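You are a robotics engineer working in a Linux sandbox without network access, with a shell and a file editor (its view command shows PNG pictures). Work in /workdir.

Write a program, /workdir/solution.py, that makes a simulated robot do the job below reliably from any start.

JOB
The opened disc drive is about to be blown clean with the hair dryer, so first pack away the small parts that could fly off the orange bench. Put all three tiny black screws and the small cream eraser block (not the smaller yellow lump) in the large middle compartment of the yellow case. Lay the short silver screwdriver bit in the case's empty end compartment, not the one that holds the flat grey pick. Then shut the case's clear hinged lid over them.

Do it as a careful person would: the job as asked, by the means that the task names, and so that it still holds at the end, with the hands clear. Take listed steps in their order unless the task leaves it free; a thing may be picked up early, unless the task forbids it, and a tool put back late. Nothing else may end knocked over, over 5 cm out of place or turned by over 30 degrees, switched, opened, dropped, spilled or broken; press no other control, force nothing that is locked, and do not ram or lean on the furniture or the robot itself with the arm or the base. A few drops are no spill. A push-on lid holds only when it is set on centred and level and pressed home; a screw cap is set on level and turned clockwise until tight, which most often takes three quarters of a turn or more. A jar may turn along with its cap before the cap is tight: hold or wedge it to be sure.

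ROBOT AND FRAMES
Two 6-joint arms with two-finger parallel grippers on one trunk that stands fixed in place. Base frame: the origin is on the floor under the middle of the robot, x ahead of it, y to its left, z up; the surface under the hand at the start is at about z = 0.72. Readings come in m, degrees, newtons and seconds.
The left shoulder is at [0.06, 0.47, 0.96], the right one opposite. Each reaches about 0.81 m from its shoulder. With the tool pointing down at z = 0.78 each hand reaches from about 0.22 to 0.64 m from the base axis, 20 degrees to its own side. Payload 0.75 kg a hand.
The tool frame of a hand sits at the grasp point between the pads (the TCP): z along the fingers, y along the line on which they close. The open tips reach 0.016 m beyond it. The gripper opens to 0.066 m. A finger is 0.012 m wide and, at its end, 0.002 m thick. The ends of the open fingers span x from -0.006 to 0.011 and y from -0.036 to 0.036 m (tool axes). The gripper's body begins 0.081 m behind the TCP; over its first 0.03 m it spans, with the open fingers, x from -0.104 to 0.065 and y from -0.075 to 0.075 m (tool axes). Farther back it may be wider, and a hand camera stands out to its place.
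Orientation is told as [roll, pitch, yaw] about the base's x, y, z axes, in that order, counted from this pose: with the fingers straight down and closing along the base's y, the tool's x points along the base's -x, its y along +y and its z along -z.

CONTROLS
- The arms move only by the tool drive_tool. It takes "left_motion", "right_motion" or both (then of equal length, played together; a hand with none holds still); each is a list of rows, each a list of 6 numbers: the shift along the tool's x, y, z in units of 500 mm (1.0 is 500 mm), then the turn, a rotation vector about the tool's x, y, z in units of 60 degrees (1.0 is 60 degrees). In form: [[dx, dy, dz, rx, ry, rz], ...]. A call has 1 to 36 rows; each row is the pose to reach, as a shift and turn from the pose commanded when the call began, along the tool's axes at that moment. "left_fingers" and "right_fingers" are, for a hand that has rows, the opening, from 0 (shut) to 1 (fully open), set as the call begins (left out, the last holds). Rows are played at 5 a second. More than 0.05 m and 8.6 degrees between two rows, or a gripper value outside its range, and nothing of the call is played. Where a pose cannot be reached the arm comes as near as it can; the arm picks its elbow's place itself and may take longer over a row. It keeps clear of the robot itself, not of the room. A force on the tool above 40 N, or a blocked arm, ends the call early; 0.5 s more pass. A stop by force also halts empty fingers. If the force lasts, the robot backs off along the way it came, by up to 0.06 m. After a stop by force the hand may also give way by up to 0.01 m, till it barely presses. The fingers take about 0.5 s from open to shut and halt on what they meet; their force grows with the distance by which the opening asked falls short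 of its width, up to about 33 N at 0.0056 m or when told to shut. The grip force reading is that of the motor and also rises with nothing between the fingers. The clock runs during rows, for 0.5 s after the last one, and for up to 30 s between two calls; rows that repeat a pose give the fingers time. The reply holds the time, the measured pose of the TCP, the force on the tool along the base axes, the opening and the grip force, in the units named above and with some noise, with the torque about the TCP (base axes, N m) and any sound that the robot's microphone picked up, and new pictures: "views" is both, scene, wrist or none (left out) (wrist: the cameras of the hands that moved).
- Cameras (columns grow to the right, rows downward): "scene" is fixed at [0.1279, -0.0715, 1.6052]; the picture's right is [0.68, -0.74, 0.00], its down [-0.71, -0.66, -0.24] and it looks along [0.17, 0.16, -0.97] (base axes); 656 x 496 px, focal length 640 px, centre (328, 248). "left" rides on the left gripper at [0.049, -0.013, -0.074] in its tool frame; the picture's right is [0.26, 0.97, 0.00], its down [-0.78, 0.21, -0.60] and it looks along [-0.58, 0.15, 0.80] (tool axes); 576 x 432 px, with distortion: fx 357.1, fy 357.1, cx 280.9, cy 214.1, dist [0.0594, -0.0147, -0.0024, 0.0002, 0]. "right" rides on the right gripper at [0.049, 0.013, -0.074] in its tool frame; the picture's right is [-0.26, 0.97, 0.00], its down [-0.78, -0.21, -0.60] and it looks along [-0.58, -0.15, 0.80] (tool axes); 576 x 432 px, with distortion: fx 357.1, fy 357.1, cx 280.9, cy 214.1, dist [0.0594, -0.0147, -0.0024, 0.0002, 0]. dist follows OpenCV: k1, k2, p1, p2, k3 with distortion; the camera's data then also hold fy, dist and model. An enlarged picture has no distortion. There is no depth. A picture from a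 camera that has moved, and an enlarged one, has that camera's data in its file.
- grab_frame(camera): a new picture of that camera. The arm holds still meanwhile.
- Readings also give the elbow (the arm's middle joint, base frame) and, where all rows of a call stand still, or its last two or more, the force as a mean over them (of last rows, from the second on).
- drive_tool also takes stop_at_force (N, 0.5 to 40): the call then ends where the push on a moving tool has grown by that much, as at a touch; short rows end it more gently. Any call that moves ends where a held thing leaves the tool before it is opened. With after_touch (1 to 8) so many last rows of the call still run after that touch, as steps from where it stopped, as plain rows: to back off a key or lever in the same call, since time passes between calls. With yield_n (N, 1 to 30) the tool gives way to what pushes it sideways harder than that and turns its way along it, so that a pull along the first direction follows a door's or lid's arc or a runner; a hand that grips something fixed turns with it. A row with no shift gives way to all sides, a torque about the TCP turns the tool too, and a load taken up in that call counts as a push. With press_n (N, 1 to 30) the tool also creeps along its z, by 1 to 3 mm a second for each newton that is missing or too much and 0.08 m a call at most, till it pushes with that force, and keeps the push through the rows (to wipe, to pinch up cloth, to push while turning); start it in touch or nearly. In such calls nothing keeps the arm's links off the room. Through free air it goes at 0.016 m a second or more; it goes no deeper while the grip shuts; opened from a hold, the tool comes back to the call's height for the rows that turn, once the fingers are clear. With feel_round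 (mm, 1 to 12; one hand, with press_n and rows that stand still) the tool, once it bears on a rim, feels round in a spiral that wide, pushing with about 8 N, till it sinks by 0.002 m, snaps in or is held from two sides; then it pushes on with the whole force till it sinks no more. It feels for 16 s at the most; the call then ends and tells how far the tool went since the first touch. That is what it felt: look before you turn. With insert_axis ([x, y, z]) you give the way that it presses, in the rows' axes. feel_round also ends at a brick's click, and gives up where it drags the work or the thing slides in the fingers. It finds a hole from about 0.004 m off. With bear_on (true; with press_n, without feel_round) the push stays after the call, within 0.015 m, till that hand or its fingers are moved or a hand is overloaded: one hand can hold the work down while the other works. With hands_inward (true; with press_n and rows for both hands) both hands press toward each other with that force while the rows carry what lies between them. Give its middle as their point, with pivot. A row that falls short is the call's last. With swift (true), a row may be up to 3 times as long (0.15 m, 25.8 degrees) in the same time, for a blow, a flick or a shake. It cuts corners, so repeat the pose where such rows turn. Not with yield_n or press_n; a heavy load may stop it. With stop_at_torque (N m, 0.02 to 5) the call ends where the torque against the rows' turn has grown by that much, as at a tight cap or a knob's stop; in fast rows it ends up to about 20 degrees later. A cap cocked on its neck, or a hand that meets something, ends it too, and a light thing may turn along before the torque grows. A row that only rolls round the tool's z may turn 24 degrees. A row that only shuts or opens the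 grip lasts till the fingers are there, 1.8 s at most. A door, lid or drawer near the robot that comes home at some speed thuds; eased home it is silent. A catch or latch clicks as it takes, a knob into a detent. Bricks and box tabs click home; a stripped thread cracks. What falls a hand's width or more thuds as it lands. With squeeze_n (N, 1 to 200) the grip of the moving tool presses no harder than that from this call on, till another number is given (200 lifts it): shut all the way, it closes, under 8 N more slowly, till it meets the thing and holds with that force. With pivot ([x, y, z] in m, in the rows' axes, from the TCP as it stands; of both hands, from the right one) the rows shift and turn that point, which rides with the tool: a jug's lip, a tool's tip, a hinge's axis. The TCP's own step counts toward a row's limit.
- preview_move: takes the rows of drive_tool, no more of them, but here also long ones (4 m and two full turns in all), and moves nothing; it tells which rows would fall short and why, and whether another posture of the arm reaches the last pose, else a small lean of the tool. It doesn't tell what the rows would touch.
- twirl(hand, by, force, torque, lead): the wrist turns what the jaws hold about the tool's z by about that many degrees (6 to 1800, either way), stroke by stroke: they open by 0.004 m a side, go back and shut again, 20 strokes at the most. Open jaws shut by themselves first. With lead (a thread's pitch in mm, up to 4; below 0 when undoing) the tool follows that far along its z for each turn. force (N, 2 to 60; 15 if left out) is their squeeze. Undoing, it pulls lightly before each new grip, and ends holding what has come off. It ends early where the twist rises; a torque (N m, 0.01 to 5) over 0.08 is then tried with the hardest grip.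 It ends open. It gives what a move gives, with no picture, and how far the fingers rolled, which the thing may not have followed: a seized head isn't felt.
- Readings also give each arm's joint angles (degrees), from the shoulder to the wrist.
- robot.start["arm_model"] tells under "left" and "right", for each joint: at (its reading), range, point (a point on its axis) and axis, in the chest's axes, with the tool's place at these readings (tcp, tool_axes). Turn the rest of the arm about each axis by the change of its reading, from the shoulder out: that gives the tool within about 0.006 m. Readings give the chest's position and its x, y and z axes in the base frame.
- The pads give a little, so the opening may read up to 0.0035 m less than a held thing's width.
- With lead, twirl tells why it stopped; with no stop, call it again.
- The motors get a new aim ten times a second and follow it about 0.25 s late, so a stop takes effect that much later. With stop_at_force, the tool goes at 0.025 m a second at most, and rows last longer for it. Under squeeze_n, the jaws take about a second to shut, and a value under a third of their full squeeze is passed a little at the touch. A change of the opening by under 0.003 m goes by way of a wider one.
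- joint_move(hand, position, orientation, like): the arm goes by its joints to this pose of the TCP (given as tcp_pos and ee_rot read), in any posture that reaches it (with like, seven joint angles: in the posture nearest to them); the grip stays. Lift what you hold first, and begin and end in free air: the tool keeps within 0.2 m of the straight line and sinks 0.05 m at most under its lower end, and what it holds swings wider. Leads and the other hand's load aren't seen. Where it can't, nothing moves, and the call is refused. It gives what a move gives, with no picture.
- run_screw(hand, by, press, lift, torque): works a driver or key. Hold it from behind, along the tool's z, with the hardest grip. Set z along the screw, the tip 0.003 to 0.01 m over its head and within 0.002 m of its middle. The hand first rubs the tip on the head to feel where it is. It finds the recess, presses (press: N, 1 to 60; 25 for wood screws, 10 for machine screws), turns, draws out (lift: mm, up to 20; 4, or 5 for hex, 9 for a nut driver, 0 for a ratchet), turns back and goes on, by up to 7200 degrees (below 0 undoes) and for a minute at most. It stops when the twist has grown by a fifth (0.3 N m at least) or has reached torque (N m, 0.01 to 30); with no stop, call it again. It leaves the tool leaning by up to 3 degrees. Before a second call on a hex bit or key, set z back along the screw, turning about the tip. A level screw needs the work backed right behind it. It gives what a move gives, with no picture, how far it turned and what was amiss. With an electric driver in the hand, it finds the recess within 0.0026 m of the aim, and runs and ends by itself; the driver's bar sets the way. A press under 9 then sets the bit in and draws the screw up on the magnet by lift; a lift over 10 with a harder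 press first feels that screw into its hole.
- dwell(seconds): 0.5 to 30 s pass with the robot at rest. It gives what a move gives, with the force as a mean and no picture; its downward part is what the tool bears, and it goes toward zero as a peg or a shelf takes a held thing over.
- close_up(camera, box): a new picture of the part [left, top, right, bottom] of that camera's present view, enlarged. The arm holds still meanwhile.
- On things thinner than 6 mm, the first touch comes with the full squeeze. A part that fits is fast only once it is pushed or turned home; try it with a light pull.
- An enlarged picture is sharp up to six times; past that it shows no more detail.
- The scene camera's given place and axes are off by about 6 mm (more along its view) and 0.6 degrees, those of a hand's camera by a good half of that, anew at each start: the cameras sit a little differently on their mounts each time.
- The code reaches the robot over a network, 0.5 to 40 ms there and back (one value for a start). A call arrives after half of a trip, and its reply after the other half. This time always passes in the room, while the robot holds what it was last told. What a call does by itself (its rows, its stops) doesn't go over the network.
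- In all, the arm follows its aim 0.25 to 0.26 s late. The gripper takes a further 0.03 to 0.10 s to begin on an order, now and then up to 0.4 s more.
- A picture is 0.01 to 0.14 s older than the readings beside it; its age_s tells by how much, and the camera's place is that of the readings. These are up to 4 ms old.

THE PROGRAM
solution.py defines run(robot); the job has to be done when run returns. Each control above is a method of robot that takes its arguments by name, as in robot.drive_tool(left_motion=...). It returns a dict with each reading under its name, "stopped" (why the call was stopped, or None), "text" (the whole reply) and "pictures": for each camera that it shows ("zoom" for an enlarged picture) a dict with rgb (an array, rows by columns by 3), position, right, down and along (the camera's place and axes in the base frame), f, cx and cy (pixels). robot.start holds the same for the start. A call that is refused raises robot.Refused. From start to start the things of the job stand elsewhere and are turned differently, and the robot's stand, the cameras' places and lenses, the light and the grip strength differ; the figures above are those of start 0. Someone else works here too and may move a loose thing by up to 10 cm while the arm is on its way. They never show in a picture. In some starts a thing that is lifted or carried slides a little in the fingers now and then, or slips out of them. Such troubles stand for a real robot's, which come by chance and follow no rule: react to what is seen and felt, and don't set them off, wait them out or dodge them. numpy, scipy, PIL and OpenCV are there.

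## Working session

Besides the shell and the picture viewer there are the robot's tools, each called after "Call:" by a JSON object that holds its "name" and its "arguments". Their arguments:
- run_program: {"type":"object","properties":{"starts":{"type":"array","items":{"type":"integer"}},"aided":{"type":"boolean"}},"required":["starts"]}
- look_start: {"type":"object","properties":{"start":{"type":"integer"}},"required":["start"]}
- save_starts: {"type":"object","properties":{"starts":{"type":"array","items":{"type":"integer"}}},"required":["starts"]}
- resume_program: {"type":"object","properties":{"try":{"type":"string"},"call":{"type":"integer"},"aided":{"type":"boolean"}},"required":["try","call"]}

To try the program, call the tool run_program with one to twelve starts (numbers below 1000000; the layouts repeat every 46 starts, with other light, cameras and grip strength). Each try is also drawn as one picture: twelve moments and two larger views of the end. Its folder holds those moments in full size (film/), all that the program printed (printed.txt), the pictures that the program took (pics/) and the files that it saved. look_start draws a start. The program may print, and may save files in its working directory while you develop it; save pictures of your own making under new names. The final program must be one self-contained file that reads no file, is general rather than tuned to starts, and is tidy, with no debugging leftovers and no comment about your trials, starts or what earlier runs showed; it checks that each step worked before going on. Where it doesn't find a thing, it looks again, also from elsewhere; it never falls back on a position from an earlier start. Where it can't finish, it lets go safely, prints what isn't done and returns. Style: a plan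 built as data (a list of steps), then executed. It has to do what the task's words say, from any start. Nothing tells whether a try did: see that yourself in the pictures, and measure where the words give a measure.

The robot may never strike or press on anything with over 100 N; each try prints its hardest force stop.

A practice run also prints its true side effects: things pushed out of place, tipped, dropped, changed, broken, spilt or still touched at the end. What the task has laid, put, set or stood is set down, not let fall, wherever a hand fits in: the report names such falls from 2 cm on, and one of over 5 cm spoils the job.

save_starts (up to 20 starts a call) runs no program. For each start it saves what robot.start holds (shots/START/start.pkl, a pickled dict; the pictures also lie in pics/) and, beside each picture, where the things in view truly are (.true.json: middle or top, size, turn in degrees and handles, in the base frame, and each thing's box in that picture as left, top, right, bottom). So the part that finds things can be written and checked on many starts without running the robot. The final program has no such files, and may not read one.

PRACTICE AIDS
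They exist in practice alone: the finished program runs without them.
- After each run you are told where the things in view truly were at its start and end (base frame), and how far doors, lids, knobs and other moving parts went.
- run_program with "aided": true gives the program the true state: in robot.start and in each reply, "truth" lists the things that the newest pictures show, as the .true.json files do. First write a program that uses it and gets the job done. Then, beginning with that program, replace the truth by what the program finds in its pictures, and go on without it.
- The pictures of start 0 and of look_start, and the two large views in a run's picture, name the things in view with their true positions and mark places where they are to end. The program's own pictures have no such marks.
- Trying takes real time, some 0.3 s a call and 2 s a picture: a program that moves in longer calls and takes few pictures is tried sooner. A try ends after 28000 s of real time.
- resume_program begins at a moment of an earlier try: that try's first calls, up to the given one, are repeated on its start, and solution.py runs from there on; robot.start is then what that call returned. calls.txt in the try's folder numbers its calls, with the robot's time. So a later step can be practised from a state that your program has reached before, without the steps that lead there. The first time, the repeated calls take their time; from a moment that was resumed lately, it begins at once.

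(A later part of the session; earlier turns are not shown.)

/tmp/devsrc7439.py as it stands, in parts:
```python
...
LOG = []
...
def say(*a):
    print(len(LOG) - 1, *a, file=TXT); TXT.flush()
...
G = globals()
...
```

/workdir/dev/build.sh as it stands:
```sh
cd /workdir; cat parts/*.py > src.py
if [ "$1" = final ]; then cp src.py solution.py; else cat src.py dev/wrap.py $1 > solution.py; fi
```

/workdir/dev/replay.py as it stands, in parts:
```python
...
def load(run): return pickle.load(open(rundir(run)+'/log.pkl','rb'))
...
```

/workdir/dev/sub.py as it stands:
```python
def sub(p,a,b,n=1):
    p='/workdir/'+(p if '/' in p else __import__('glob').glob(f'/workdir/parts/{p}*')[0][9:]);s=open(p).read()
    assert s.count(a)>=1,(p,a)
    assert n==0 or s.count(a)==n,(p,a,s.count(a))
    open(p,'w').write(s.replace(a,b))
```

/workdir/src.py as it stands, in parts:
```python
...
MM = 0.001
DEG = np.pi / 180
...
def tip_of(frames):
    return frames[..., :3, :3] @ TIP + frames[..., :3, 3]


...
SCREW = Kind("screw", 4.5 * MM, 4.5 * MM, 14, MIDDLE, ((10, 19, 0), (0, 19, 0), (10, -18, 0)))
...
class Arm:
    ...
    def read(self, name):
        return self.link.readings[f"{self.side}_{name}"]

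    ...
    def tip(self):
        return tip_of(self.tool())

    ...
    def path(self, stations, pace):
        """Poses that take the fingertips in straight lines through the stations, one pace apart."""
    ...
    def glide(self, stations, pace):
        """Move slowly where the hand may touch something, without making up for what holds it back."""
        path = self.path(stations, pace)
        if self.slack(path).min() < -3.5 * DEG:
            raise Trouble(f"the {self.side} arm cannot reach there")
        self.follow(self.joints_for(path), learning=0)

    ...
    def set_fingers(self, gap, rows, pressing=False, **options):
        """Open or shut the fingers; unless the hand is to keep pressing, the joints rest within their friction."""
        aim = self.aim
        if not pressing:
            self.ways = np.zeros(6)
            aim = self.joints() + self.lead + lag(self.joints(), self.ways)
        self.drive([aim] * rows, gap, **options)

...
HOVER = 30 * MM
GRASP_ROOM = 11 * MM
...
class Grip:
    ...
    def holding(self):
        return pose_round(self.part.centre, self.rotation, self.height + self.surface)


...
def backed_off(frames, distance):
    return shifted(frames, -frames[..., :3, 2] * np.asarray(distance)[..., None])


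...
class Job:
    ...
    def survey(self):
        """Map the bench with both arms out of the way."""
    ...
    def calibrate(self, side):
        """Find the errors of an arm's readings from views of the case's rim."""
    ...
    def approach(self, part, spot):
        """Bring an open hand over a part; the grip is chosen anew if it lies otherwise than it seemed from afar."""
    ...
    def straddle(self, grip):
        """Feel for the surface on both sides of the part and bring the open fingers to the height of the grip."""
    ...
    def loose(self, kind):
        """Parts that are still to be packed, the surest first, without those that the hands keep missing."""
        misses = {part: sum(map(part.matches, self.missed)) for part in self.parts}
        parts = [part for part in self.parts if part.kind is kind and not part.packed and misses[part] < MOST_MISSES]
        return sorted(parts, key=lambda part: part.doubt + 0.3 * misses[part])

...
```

```bash
cd /workdir && python - <<'E'
import sys;sys.path.insert(0,'/workdir/dev')
from replay import *
from collections import Counter
C=Counter()
for run in sorted(glob.glob('/workdir/runs/02[0134]*')):
    L=load(run)
    for a,b in zip(L,L[1:]):
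        for s in ('left','right'):
            if 0.02<a[1].get(s+'_fingers',1)<.03 and b[1].get(s+'_fingers')==0:
                C[run.split('/')[-1][:3],'touch' if a[2][s+'_finger_force']>.8 else 'free','ok' if b[2][s+'_finger_gap']>.0005 else 'FAIL']+=1
print(sorted(C.items()))
E
cat > /tmp/e.py <<'E'
import sys;sys.path.insert(0,'/workdir/dev')
from sub import sub
sub('50','''    def let_go(self):''','''    def nip(self, pressing):
        """Close lightly on a thin thing, which would take the full squeeze if the fingers were told to shut on it.

        Where they stop depends on how far they come, so several runs are tried until they feel the thing.
        """
        for gap in np.array([0, 12, 6, 17, 9, 13.5, 7.5, 18.5, 10.5]) * MM:
            if gap:
                self.set_fingers(gap, 2, pressing=True)
            self.set_fingers(LEAST_GAP, 3, pressing or gap > 0, squeeze_n=200)
            if self.read("finger_force") > 1:
                return True
            if self.read("finger_gap") < LEAST_GAP:
                break
        return False

    def let_go(self):''')
sub('10','''FULL_GAP = 66 * MM
''','''FULL_GAP = 66 * MM
# Any smaller opening is taken as an order to shut.
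LEAST_GAP = 1.35 * MM
''')
E
python /tmp/e.py
cat > dev/g8.py <<'E'

def trial(robot):
    job = Job(robot); job.survey(); job.calibrate('left'); job.calibrate('right')
    rng = np.random.default_rng(int(abs(job.room.case[0, 3]) * 1e5))
    part = None; used = []
    for n in range(130):
        if len(LOG) > 1400: break
        try:
            if part is None or n % 4 == 0:
                if n: job.survey()
                ps = sorted((p for p in job.loose(SCREW) if p.doubt < .33 and not p.in_case), key=lambda p: p.centre[1])
                if not ps: break
                part = ps[n // 4 % len(ps)]
            job.tried = job.tried[-1:] if rng.random() < .7 else []
            G['SHANK_HOLD'] = h = (2.2, 2.8)[int(rng.random() < .5)] * MM
            try: grip = job.approach(part, SCREW.spots[0])
            except Trouble: job.missed.append(part); raise
            arm = grip.arm; part = grip.part
            job.straddle(grip)
            floor = tip_of(grip.holding())[2] - grip.height; k = len(LOG) - 1
            z0 = (arm.tip()[2] - floor) / MM; why = ''
            try:
                if arm.nip(not part.upright): arm.set_fingers(0, 4, True, squeeze_n=14)
                else: why = 'nonip'
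            except Trouble as t: why = str(t)[45:80]
            ok = arm.read('finger_gap') > .5 * MM and not why
            seq = ' '.join(f"{e[2][arm.side + '_finger_gap'] / MM:.1f}/{e[2][arm.side + '_finger_force']:.0f}" for e in LOG[k + 1:] if e[1][arm.side + '_fingers'] < .05)
            say('TRY', k, 'ok' if ok else 'FAIL', *np.round([h / MM, grip.pitch / DEG, z0, (arm.tip()[2] - floor) / MM, *(part.centre[:2] / MM)], 1), arm.side, 'up' if part.upright else 'lie', seq, why)
            arm.set_fingers(grip.width + GRASP_ROOM, 2, True, squeeze_n=200)
            arm.glide([backed_off(grip.holding(), HOVER)], 10 * MM)
            if not ok: part = None
        except Trouble:
            part = None
E
bash dev/build.sh dev/g8.py
```

```text
Traceback (most recent call last):
  File "<stdin>", line 6, in <module>
  File "/workdir/dev/replay.py", line 7, in load
    def load(run): return pickle.load(open(rundir(run)+'/log.pkl','rb'))
                                      ~~~~^^^^^^^^^^^^^^^^^^^^^^^^^^^^^
FileNotFoundError: [Errno 2] No such file or directory: '/workdir/runs/021_start54/log.pkl'
```

Call:
{"name": "run_program", "arguments": {"starts": [88,85,81,76,77,66], "aided": true}}

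```text
start 88: the program ran to its end; ended at 2068 s after 1400 calls; force stops 0; side effects: none; picture: runs/029_start88/film.png
truly, at the start (base frame, m): screw case middle well top [0.457, 0.073, 0.723], turned -45.0 degrees; laptop screw middle [0.443, -0.059, 0.723], turned 155.0 degrees; eraser middle [0.341, 0.241, 0.723], turned 172.0 degrees; driver bit middle [0.385, 0.224, 0.723], turned -144.0 degrees; screw case near well top [0.428, 0.044, 0.723], turned -45.0 degrees; clear case lid middle [0.499, 0.038, 0.774], turned to 110.0 degrees (shut 0.0, open 180.0); laser sled middle [0.565, 0.404, 0.76], slid to 0.0 (shut 0.0, open 0.016); near memory clip middle [0.604, 0.268, 0.748], turned to 0.0 degrees (shut 0.0, open 4.0); drive spindle middle [0.602, 0.395, 0.76], turned to -0.0 degrees (shut 0.0, open 360.0); disc tray middle [0.592, 0.41, 0.756], slid to 0.0 (shut 0.0, open 0.095); disc drive middle [0.603, 0.394, 0.758], turned -56.0 degrees; memory module middle [0.623, 0.298, 0.746], turned -40.0 degrees; opened laptop middle [0.612, 0.302, 0.74], turned -40.0 degrees; screw case middle [0.46, 0.078, 0.729], turned -45.0 degrees; black laptop lid middle [0.611, 0.301, 0.723], turned to -0.0 degrees (shut 0.0, open 125.0); far memory clip middle [0.649, 0.322, 0.748], turned to 0.0 degrees (shut 0.0, open 4.0)
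truly, at the end (base frame, m): screw case middle well top [0.457, 0.073, 0.723], turned -45.0 degrees; laptop screw middle [0.444, -0.074, 0.723], turned 149.0 degrees; eraser middle [0.341, 0.241, 0.723], turned 172.0 degrees; driver bit middle [0.385, 0.224, 0.723], turned -144.0 degrees; screw case near well top [0.428, 0.044, 0.723], turned -45.0 degrees; clear case lid middle [0.499, 0.038, 0.774], turned to 110.0 degrees (shut 0.0, open 180.0); screw case middle [0.46, 0.078, 0.729], turned -45.0 degrees; prying pick middle [0.48, 0.119, 0.724], turned -45.0 degrees; hair dryer cord middle [0.669, 0.029, 0.726]; flat screwdriver middle [0.768, 0.173, 0.729], turned 57.0 degrees; near memory clip middle [0.604, 0.268, 0.748], turned to 0.0 degrees (shut 0.0, open 4.0); opened laptop middle [0.612, 0.302, 0.74], turned -40.0 degrees; black laptop lid middle [0.611, 0.301, 0.723], turned to -0.0 degrees (shut 0.0, open 125.0); memory module middle [0.623, 0.298, 0.746], turned -40.0 degrees; far memory clip middle [0.649, 0.322, 0.748], turned to 0.0 degrees (shut 0.0, open 4.0)
truly, parts that move: clear case lid turns from 0 (shut) to 180 (open) degrees: 110 at the start, 110 to 110 on the way, 110 at the end; laser sled slides from 0 (shut) to 16 (open) mm: 0 at the start, 0 to 0 on the way, 0 at the end; near memory clip turns from 0 (shut) to 4 (open) degrees: 0 at the start, 0 to 0 on the way, 0 at the end; drive spindle turns from 0 (shut) to 360 (open) degrees: -0 at the start, -0 to -0 on the way, -0 at the end; disc tray slides from 0 (shut) to 95 (open) mm: 0 at the start, 0 to 0 on the way, 0 at the end; black laptop lid turns from 0 (shut) to 125 (open) degrees: -0 at the start, -0 to -0 on the way, -0 at the end; far memory clip turns from 0 (shut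) to 4 (open) degrees: 0 at the start, 0 to 0 on the way, 0 at the end; range dial turns from 0 (shut) to 330 (open) degrees: -0 at the start, -0 to -0 on the way, -0 at the end

start 85: the program ran to its end; ended at 2206 s after 1400 calls; force stops 1, the hardest at 40 N; side effects: none; picture: runs/029_start85/film.png
truly, at the start (base frame, m): screw case middle well top [0.492, -0.033, 0.723], turned -45.0 degrees; eraser middle [0.332, 0.103, 0.723], turned -135.0 degrees; driver bit middle [0.338, -0.061, 0.723], turned -95.0 degrees; screw case near well top [0.463, -0.062, 0.723], turned -45.0 degrees; clear case lid middle [0.535, -0.068, 0.774], turned to 110.0 degrees (shut 0.0, open 180.0); red meter plug middle [0.343, 0.366, 0.758], turned -57.0 degrees; laser sled middle [0.601, 0.297, 0.76], slid to 0.0 (shut 0.0, open 0.016); zero knob middle [0.386, 0.398, 0.755], turned to -0.0 degrees (shut -90.0, open 90.0); test lead middle [0.306, 0.341, 0.73]; near memory clip middle [0.64, 0.162, 0.748], turned to 0.0 degrees (shut 0.0, open 4.0); drive spindle middle [0.638, 0.289, 0.76], turned to -0.0 degrees (shut 0.0, open 360.0); disc tray middle [0.628, 0.303, 0.756], slid to 0.0 (shut 0.0, open 0.095); prying pick middle [0.515, 0.013, 0.724], turned -45.0 degrees; disc drive middle [0.639, 0.287, 0.758], turned -56.0 degrees; memory module middle [0.659, 0.192, 0.746], turned -40.0 degrees; opened laptop middle [0.647, 0.196, 0.74], turned -40.0 degrees
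truly, at the end (base frame, m): laptop screw middle [0.412, 0.102, 0.722], turned -37.0 degrees; screw case middle well top [0.492, -0.033, 0.723], turned -45.0 degrees; driver bit middle [0.338, -0.061, 0.723], turned -95.0 degrees; screw case near well top [0.463, -0.062, 0.723], turned -45.0 degrees; clear case lid middle [0.535, -0.068, 0.774], turned to 110.0 degrees (shut 0.0, open 180.0); prying pick middle [0.515, 0.013, 0.724], turned -45.0 degrees; screw case middle [0.495, -0.028, 0.729], turned -45.0 degrees; near memory clip middle [0.64, 0.162, 0.748], turned to 0.0 degrees (shut 0.0, open 4.0); black laptop lid middle [0.646, 0.195, 0.723], turned to -0.0 degrees (shut 0.0, open 125.0); test lead middle [0.306, 0.341, 0.73]; opened laptop middle [0.647, 0.196, 0.74], turned -40.0 degrees; memory module middle [0.659, 0.192, 0.746], turned -40.0 degrees; red meter plug middle [0.343, 0.366, 0.758], turned -57.0 degrees; laser sled middle [0.601, 0.297, 0.76], slid to 0.0 (shut 0.0, open 0.016); network plug middle [0.28, 0.36, 0.724], turned -92.0 degrees; disc drive middle [0.639, 0.287, 0.758], turned -56.0 degrees
truly, parts that move: clear case lid turns from 0 (shut) to 180 (open) degrees: 110 at the start, 110 to 110 on the way, 110 at the end; laser sled slides from 0 (shut) to 16 (open) mm: 0 at the start, 0 to 0 on the way, 0 at the end; zero knob turns from -90 (shut) to 90 (open) degrees: -0 at the start, -0 to -0 on the way, -0 at the end; near memory clip turns from 0 (shut) to 4 (open) degrees: 0 at the start, 0 to 0 on the way, 0 at the end; drive spindle turns from 0 (shut) to 360 (open) degrees: -0 at the start, -0 to -0 on the way, -0 at the end; disc tray slides from 0 (shut) to 95 (open) mm: 0 at the start, 0 to 0 on the way, 0 at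 the end; range dial turns from 0 (shut) to 330 (open) degrees: -0 at the start, -0 to -0 on the way, -0 at the end; black laptop lid turns from 0 (shut) to 125 (open) degrees: -0 at the start, -0 to -0 on the way, -0 at the end

start 81: the program ran to its end; ended at 2267 s after 1412 calls; force stops 2, the hardest at 40 N; side effects: none; picture: runs/029_start81/film.png
truly, at the start (base frame, m): laptop screw middle [0.437, 0.055, 0.723], turned 96.0 degrees; screw case middle well top [0.475, -0.072, 0.723], turned -90.0 degrees; laptop screw middle [0.427, -0.203, 0.723], turned 23.0 degrees; eraser middle [0.418, 0.103, 0.723], turned -47.0 degrees; driver bit middle [0.363, -0.089, 0.723], turned -139.0 degrees; screw case near well top [0.433, -0.072, 0.723], turned -90.0 degrees; clear case lid middle [0.48, -0.126, 0.774], turned to 110.0 degrees (shut 0.0, open 180.0); screw case middle [0.48, -0.07, 0.729], turned -90.0 degrees; prying pick middle [0.524, -0.055, 0.724], turned -90.0 degrees; hair dryer cord middle [0.593, -0.253, 0.726]; test lead middle [0.607, 0.325, 0.73]; mains tester middle [0.722, -0.211, 0.727], turned 5.0 degrees; flat screwdriver middle [0.765, -0.221, 0.729], turned 11.0 degrees; network plug middle [0.603, 0.356, 0.724], turned -137.0 degrees; near memory clip middle [0.717, -0.038, 0.748], turned to 0.0 degrees (shut 0.0, open 4.0); zero knob middle [0.704, 0.308, 0.755], turned to -0.0 degrees (shut -90.0, open 90.0)
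truly, at the end (base frame, m): laptop screw middle [0.423, 0.07, 0.723], turned 76.0 degrees; screw case middle well top [0.475, -0.072, 0.723], turned -90.0 degrees; laptop screw middle [0.328, 0.156, 0.722], turned -43.0 degrees; eraser middle [0.418, 0.103, 0.723], turned -47.0 degrees; driver bit middle [0.363, -0.089, 0.723], turned -139.0 degrees; screw case near well top [0.433, -0.072, 0.723], turned -90.0 degrees; clear case lid middle [0.48, -0.126, 0.774], turned to 110.0 degrees (shut 0.0, open 180.0); floor fan vanes middle [0.283, -0.664, 0.99], turned to 0.0 degrees (shut 0.0, open 180.0); screw case middle [0.48, -0.07, 0.729], turned -90.0 degrees; prying pick middle [0.524, -0.055, 0.724], turned -90.0 degrees; test lead middle [0.607, 0.325, 0.73]; network plug middle [0.603, 0.356, 0.724], turned -137.0 degrees; zero knob middle [0.704, 0.308, 0.755], turned to -0.0 degrees (shut -90.0, open 90.0); range dial middle [0.687, 0.352, 0.756], turned to -0.0 degrees (shut 0.0, open 330.0); hair dryer cord middle [0.593, -0.253, 0.726]; test lead middle [0.707, 0.364, 0.748]
truly, parts that move: clear case lid turns from 0 (shut) to 180 (open) degrees: 110 at the start, 110 to 110 on the way, 110 at the end; near memory clip turns from 0 (shut) to 4 (open) degrees: 0 at the start, 0 to 0 on the way, 0 at the end; zero knob turns from -90 (shut) to 90 (open) degrees: -0 at the start, -0 to -0 on the way, -0 at the end; black laptop lid turns from 0 (shut) to 125 (open) degrees: -0 at the start, -0 to -0 on the way, -0 at the end; far memory clip turns from 0 (shut) to 4 (open) degrees: 0 at the start, 0 to 0 on the way, 0 at the end; laser sled slides from 0 (shut) to 16 (open) mm: 0 at the start, 0 to 0 on the way, 0 at the end; drive spindle turns from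 0 (shut) to 360 (open) degrees: -0 at the start, -0 to -0 on the way, -0 at the end; range dial turns from 0 (shut) to 330 (open) degrees: -0 at the start, -0 to -0 on the way, -0 at the end

start 76: the program ran to its end; ended at 2089 s after 1411 calls; force stops 1, the hardest at 40 N; side effects: none; picture: runs/029_start76/film.png
truly, at the start (base frame, m): laptop screw middle [0.407, 0.122, 0.723], turned -176.0 degrees; screw case middle well top [0.475, -0.072, 0.723], turned -90.0 degrees; laptop screw middle [0.38, 0.099, 0.723], turned 177.0 degrees; eraser middle [0.425, 0.05, 0.723], turned -171.0 degrees; driver bit middle [0.373, -0.062, 0.723], turned 24.0 degrees; screw case near well top [0.433, -0.072, 0.723], turned -90.0 degrees; clear case lid middle [0.48, -0.126, 0.774], turned to 110.0 degrees (shut 0.0, open 180.0); hair dryer cord middle [0.593, -0.253, 0.726]; screw case middle [0.48, -0.07, 0.729], turned -90.0 degrees; flat screwdriver middle [0.765, -0.221, 0.729], turned 11.0 degrees; mains tester middle [0.722, -0.211, 0.727], turned 5.0 degrees; prying pick middle [0.524, -0.055, 0.724], turned -90.0 degrees; rosin lump middle [0.692, -0.443, 0.744], turned -90.0 degrees; solder coil middle [0.721, -0.467, 0.746], turned -90.0 degrees; silver laptop lid middle [0.727, -0.461, 0.738], turned to -0.0 degrees (shut 0.0, open 130.0); silver laptop middle [0.727, -0.459, 0.727], turned -89.0 degrees
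truly, at the end (base frame, m): laptop screw middle [0.418, 0.128, 0.723], turned 164.0 degrees; screw case middle well top [0.475, -0.072, 0.723], turned -90.0 degrees; laptop screw middle [0.361, 0.086, 0.723], turned 85.0 degrees; laptop screw middle [0.348, -0.274, 0.723], turned 104.0 degrees; eraser middle [0.425, 0.05, 0.723], turned -171.0 degrees; driver bit middle [0.373, -0.062, 0.723], turned 24.0 degrees; screw case near well top [0.433, -0.072, 0.723], turned -90.0 degrees; clear case lid middle [0.48, -0.126, 0.774], turned to 110.0 degrees (shut 0.0, open 180.0); hair dryer cord middle [0.593, -0.253, 0.726]; screw case middle [0.48, -0.07, 0.729], turned -90.0 degrees; prying pick middle [0.524, -0.055, 0.724], turned -90.0 degrees; test lead middle [0.607, 0.325, 0.73]; phone plug middle [0.62, 0.517, 0.726], turned 98.0 degrees; red meter plug middle [0.651, 0.316, 0.758], turned -102.0 degrees; near memory clip middle [0.717, -0.038, 0.748], turned to 0.0 degrees (shut 0.0, open 4.0); white network cable middle [0.648, 0.482, 0.736]
truly, parts that move: clear case lid turns from 0 (shut) to 180 (open) degrees: 110 at the start, 110 to 110 on the way, 110 at the end; silver laptop lid turns from 0 (shut) to 130 (open) degrees: -0 at the start, -0 to -0 on the way, -0 at the end; near memory clip turns from 0 (shut) to 4 (open) degrees: 0 at the start, 0 to 0 on the way, 0 at the end; black laptop lid turns from 0 (shut) to 125 (open) degrees: -0 at the start, -0 to -0 on the way, -0 at the end; far memory clip turns from 0 (shut) to 4 (open) degrees: 0 at the start, 0 to 0 on the way, 0 at the end; laser sled slides from 0 (shut) to 16 (open) mm: 0 at the start, 0 to 0 on the way, 0 at the end; zero knob turns from -90 (shut) to 90 (open) degrees: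 -0 at the start, -0 to -0 on the way, -0 at the end; range dial turns from 0 (shut) to 330 (open) degrees: -0 at the start, -0 to -0 on the way, -0 at the end

start 77: the program ran to its end; ended at 2060 s after 1410 calls; force stops 0; side effects: none; picture: runs/029_start77/film.png
truly, at the start (base frame, m): screw case middle well top [0.457, 0.002, 0.723], turned -45.0 degrees; laptop screw middle [0.431, -0.115, 0.723], turned 149.0 degrees; eraser middle [0.426, 0.104, 0.723], turned 138.0 degrees; driver bit middle [0.346, 0.13, 0.723], turned -154.0 degrees; screw case near well top [0.428, -0.027, 0.723], turned -45.0 degrees; clear case lid middle [0.499, -0.033, 0.774], turned to 110.0 degrees (shut 0.0, open 180.0); screw case middle [0.46, 0.007, 0.729], turned -45.0 degrees; prying pick middle [0.48, 0.048, 0.724], turned -45.0 degrees; near memory clip middle [0.604, 0.198, 0.748], turned to 0.0 degrees (shut 0.0, open 4.0); laser sled middle [0.565, 0.333, 0.76], slid to 0.0 (shut 0.0, open 0.016); red meter plug middle [0.307, 0.401, 0.758], turned -57.0 degrees; memory module middle [0.623, 0.227, 0.746], turned -40.0 degrees; opened laptop middle [0.612, 0.231, 0.74], turned -40.0 degrees; black laptop lid middle [0.611, 0.23, 0.723], turned to -0.0 degrees (shut 0.0, open 125.0); hair dryer cord middle [0.669, -0.042, 0.726]; test lead middle [0.27, 0.377, 0.73]
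truly, at the end (base frame, m): screw case middle well top [0.457, 0.002, 0.723], turned -45.0 degrees; laptop screw middle [0.347, 0.164, 0.723], turned 59.0 degrees; eraser middle [0.426, 0.104, 0.723], turned 138.0 degrees; driver bit middle [0.346, 0.13, 0.723], turned -154.0 degrees; screw case near well top [0.428, -0.027, 0.723], turned -45.0 degrees; clear case lid middle [0.499, -0.033, 0.774], turned to 110.0 degrees (shut 0.0, open 180.0); prying pick middle [0.48, 0.048, 0.724], turned -45.0 degrees; screw case middle [0.46, 0.007, 0.729], turned -45.0 degrees; test lead middle [0.27, 0.377, 0.73]; red meter plug middle [0.307, 0.401, 0.758], turned -57.0 degrees; near memory clip middle [0.604, 0.198, 0.748], turned to 0.0 degrees (shut 0.0, open 4.0); network plug middle [0.245, 0.395, 0.724], turned -92.0 degrees; black laptop lid middle [0.611, 0.23, 0.723], turned to -0.0 degrees (shut 0.0, open 125.0); laser sled middle [0.565, 0.333, 0.76], slid to 0.0 (shut 0.0, open 0.016); opened laptop middle [0.612, 0.231, 0.74], turned -40.0 degrees; memory module middle [0.623, 0.227, 0.746], turned -40.0 degrees
truly, parts that move: clear case lid turns from 0 (shut) to 180 (open) degrees: 110 at the start, 110 to 110 on the way, 110 at the end; near memory clip turns from 0 (shut) to 4 (open) degrees: 0 at the start, 0 to 0 on the way, 0 at the end; laser sled slides from 0 (shut) to 16 (open) mm: 0 at the start, 0 to 0 on the way, 0 at the end; black laptop lid turns from 0 (shut) to 125 (open) degrees: -0 at the start, -0 to -0 on the way, -0 at the end; range dial turns from 0 (shut) to 330 (open) degrees: -0 at the start, -0 to -0 on the way, -0 at the end; zero knob turns from -90 (shut) to 90 (open) degrees: -0 at the start, -0 to -0 on the way, -0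 at the end; far memory clip turns from 0 (shut) to 4 (open) degrees: 0 at the start, 0 to 0 on the way, 0 at the end; drive spindle turns from 0 (shut) to 360 (open) degrees: -0 at the start, -0 to -0 on the way, -0 at the end

start 66: the program ran to its end; ended at 2055 s after 1404 calls; force stops 0; side effects: none; picture: runs/029_start66/film.png
truly, at the start (base frame, m): screw case middle well top [0.457, 0.003, 0.723], turned -45.0 degrees; laptop screw middle [0.615, -0.121, 0.723], turned 80.0 degrees; eraser middle [0.39, 0.117, 0.723], turned 9.0 degrees; driver bit middle [0.301, 0.12, 0.723], turned -110.0 degrees; screw case near well top [0.428, -0.027, 0.723], turned -45.0 degrees; clear case lid middle [0.499, -0.032, 0.774], turned to 110.0 degrees (shut 0.0, open 180.0); laser sled middle [0.565, 0.333, 0.76], slid to 0.0 (shut 0.0, open 0.016); near memory clip middle [0.604, 0.198, 0.748], turned to 0.0 degrees (shut 0.0, open 4.0); drive spindle middle [0.602, 0.324, 0.76], turned to -0.0 degrees (shut 0.0, open 360.0); prying pick middle [0.48, 0.049, 0.724], turned -45.0 degrees; disc tray middle [0.592, 0.339, 0.756], slid to 0.0 (shut 0.0, open 0.095); zero knob middle [0.351, 0.433, 0.755], turned to -0.0 degrees (shut -90.0, open 90.0); disc drive middle [0.603, 0.323, 0.758], turned -56.0 degrees; memory module middle [0.623, 0.227, 0.746], turned -40.0 degrees; test lead middle [0.27, 0.377, 0.73]; opened laptop middle [0.612, 0.231, 0.74], turned -40.0 degrees
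truly, at the end (base frame, m): laptop screw middle [0.347, -0.002, 0.723], turned 122.0 degrees; driver bit middle [0.301, 0.12, 0.723], turned -110.0 degrees; clear case lid middle [0.499, -0.032, 0.774], turned to 110.0 degrees (shut 0.0, open 180.0); screw case middle [0.46, 0.007, 0.729], turned -45.0 degrees; prying pick middle [0.48, 0.049, 0.724], turned -45.0 degrees; hair dryer cord middle [0.669, -0.042, 0.726]; near memory clip middle [0.604, 0.198, 0.748], turned to 0.0 degrees (shut 0.0, open 4.0); black laptop lid middle [0.611, 0.23, 0.723], turned to -0.0 degrees (shut 0.0, open 125.0); opened laptop middle [0.612, 0.231, 0.74], turned -40.0 degrees; memory module middle [0.623, 0.227, 0.746], turned -40.0 degrees; mains tester middle [0.73, 0.079, 0.727], turned 50.0 degrees; flat screwdriver middle [0.768, 0.103, 0.729], turned 57.0 degrees; far memory clip middle [0.649, 0.251, 0.748], turned to 0.0 degrees (shut 0.0, open 4.0); laser sled middle [0.565, 0.333, 0.76], slid to 0.0 (shut 0.0, open 0.016); disc drive middle [0.603, 0.323, 0.758], turned -56.0 degrees; drive spindle middle [0.602, 0.324, 0.76], turned to -0.0 degrees (shut 0.0, open 360.0)
truly, parts that move: clear case lid turns from 0 (shut) to 180 (open) degrees: 110 at the start, 110 to 110 on the way, 110 at the end; laser sled slides from 0 (shut) to 16 (open) mm: 0 at the start, 0 to 0 on the way, 0 at the end; near memory clip turns from 0 (shut) to 4 (open) degrees: 0 at the start, 0 to 0 on the way, 0 at the end; drive spindle turns from 0 (shut) to 360 (open) degrees: -0 at the start, -0 to -0 on the way, -0 at the end; disc tray slides from 0 (shut) to 95 (open) mm: 0 at the start, 0 to 0 on the way, 0 at the end; zero knob turns from -90 (shut) to 90 (open) degrees: -0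 at the start, -0 to -0 on the way, -0 at the end; range dial turns from 0 (shut) to 330 (open) degrees: -0 at the start, -0 to -0 on the way, -0 at the end; black laptop lid turns from 0 (shut) to 125 (open) degrees: -0 at the start, -0 to -0 on the way, -0 at the end
```

```bash
cd /workdir && cat > dev/t_g8.py <<'E'
import sys,glob,re,numpy as np
from collections import Counter
R=[]
for run in sorted(glob.glob('/workdir/runs/'+sys.argv[1])):
    lines=open(run+'/dev.txt').read().split('\n');C=Counter()
    def scr(l): return [np.array([int(a),int(b)]) for a,b,d in re.findall(r' s\((-?\d+),(-?\d+)\|([\d.]+)\)',l) if float(d)<.6]
    for k,l in enumerate(lines):
        if ' TRY ' in l:
            w=l.split();v=[float(a) for a in w[4:10]];C[w[11]+str(l.count('/')-1)]+=1
            if w[11]=='up': R.append([w[3]=='ok']+v)
            if w[3]!='ok':
                nxt=next((x for x in lines[k:] if ' survey ' in x),'');print(run[-2:],*w[2:],'moved',min([round(np.hypot(*(s-v[-2:]))) for s in scr(nxt)],default='lost'))
    print(run[-2:],sorted(C.items()),[l[:70] for l in lines if 'TROUBLE' in l and 'stopped' not in l][:4])
R=np.array(R);ok=R[:,0]>0
def by(name,x,edges): print(name,[f'{a:.1f}:{int((~ok[k]).sum())}/{int(k.sum())}' for a,b in zip(edges,edges[1:]) if (k:=(x>=a)&(x<b)).any()])
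by('h',R[:,1],[1,2.5,3,5]);by('pitch',abs(R[:,2]),[0,3,8,13,18,60]);by('z0',R[:,3],np.arange(0,9,.5));by('z1',R[:,4],np.arange(0,9,.5))
E
python dev/t_g8.py '029*'
```

```text
66 576 FAIL 2.8 30.0 4.4 4.3 615.2 -110.1 right up 2.1/0 0.5/0 nonip moved 11
66 872 FAIL 2.2 0.0 3.3 3.3 264.8 -18.3 left up 1.8/0 1.8/0 1.8/0 1.6/0 2.1/0 0.5/0 nonip moved 13
66 [('lie1', 12), ('up1', 19), ('up2', 36), ('up3', 1), ('up5', 1)] []
76 156 FAIL 2.2 -25.0 1.5 1.2 374.6 97.5 right up 0.4/0 nonip moved 32
76 179 FAIL 2.8 20.0 2.8 6.1 350.3 76.1 right up 1.8/2 t hand): the force on the tool pass moved 1
76 [('up0', 2), ('up1', 74)] []
77 386 FAIL 2.2 -10.0 2.5 7.0 287.6 -51.3 left up 1.9/0 1.9/0 1.9/0 1.5/0 0.6/0 nonip moved 5
77 [('up1', 25), ('up2', 46), ('up4', 1)] []
81 710 FAIL 2.2 40.0 4.6 5.3 305.0 154.5 right up 0.8/0 nonip moved 6
81 971 FAIL 2.2 5.0 1.1 4.2 437.5 -208.8 right up 2.1/4 1.0/27 t hand): the force on the tool pass moved 1
81 1153 FAIL 2.2 5.0 0.4 0.5 318.8 155.7 left lie 3.5/8 2.9/27 hand): the force on the tool passed moved 1
81 1182 FAIL 2.2 5.0 0.4 0.3 317.8 155.3 left lie 3.6/7 0.0/24 moved 1
81 [('lie1', 11), ('up0', 1), ('up1', 57), ('up2', 1), ('up3', 1)] ['1129 TROUBLE the screw is not where it was seen']
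85 139 FAIL 2.8 -5.0 3.3 4.4 340.5 9.4 right up 2.1/0 2.1/0 2.1/0 2.1/0 1.8/0 1.8/0 1.8/0 1.3/0 nonip moved 6
85 276 FAIL 2.8 0.0 2.6 1.6 396.0 136.7 left up 2.1/0 0.3/0 nonip moved 15
85 612 FAIL 2.2 0.0 0.8 3.5 349.5 17.3 right lie 2.1/0 t hand): the held thing left the to moved 10
85 640 FAIL 2.2 0.0 0.8 4.4 353.9 26.0 right lie 3.6/0 t hand): the force on the tool pass moved 1
85 891 FAIL 2.8 0.0 0.0 2.0 356.8 26.0 left lie 2.1/0 hand): the held thing left the tool moved 5
85 [('lie0', 3), ('lie1', 40), ('up1', 13), ('up2', 15), ('up7', 1)] []
88 [('up1', 72), ('up2', 1), ('up3', 1)] []
h ['1.0:5/192', '2.5:4/176']
pitch ['0.0:2/172', '3.0:2/65', '8.0:1/19', '18.0:4/112']
z0 ['0.5:0/3', '1.0:1/13', '1.5:1/42', '2.0:0/97', '2.5:3/93', '3.0:2/62', '3.5:0/35', '4.0:1/17', '4.5:1/3', '5.0:0/2', '5.5:0/1']
z1 ['0.5:0/1', '1.0:1/7', '1.5:1/29', '2.0:0/57', '2.5:0/80', '3.0:1/67', '3.5:0/62', '4.0:3/35', '4.5:0/11', '5.0:1/10', '5.5:0/4', '6.0:1/3', '6.5:0/1', '7.0:1/1']
```

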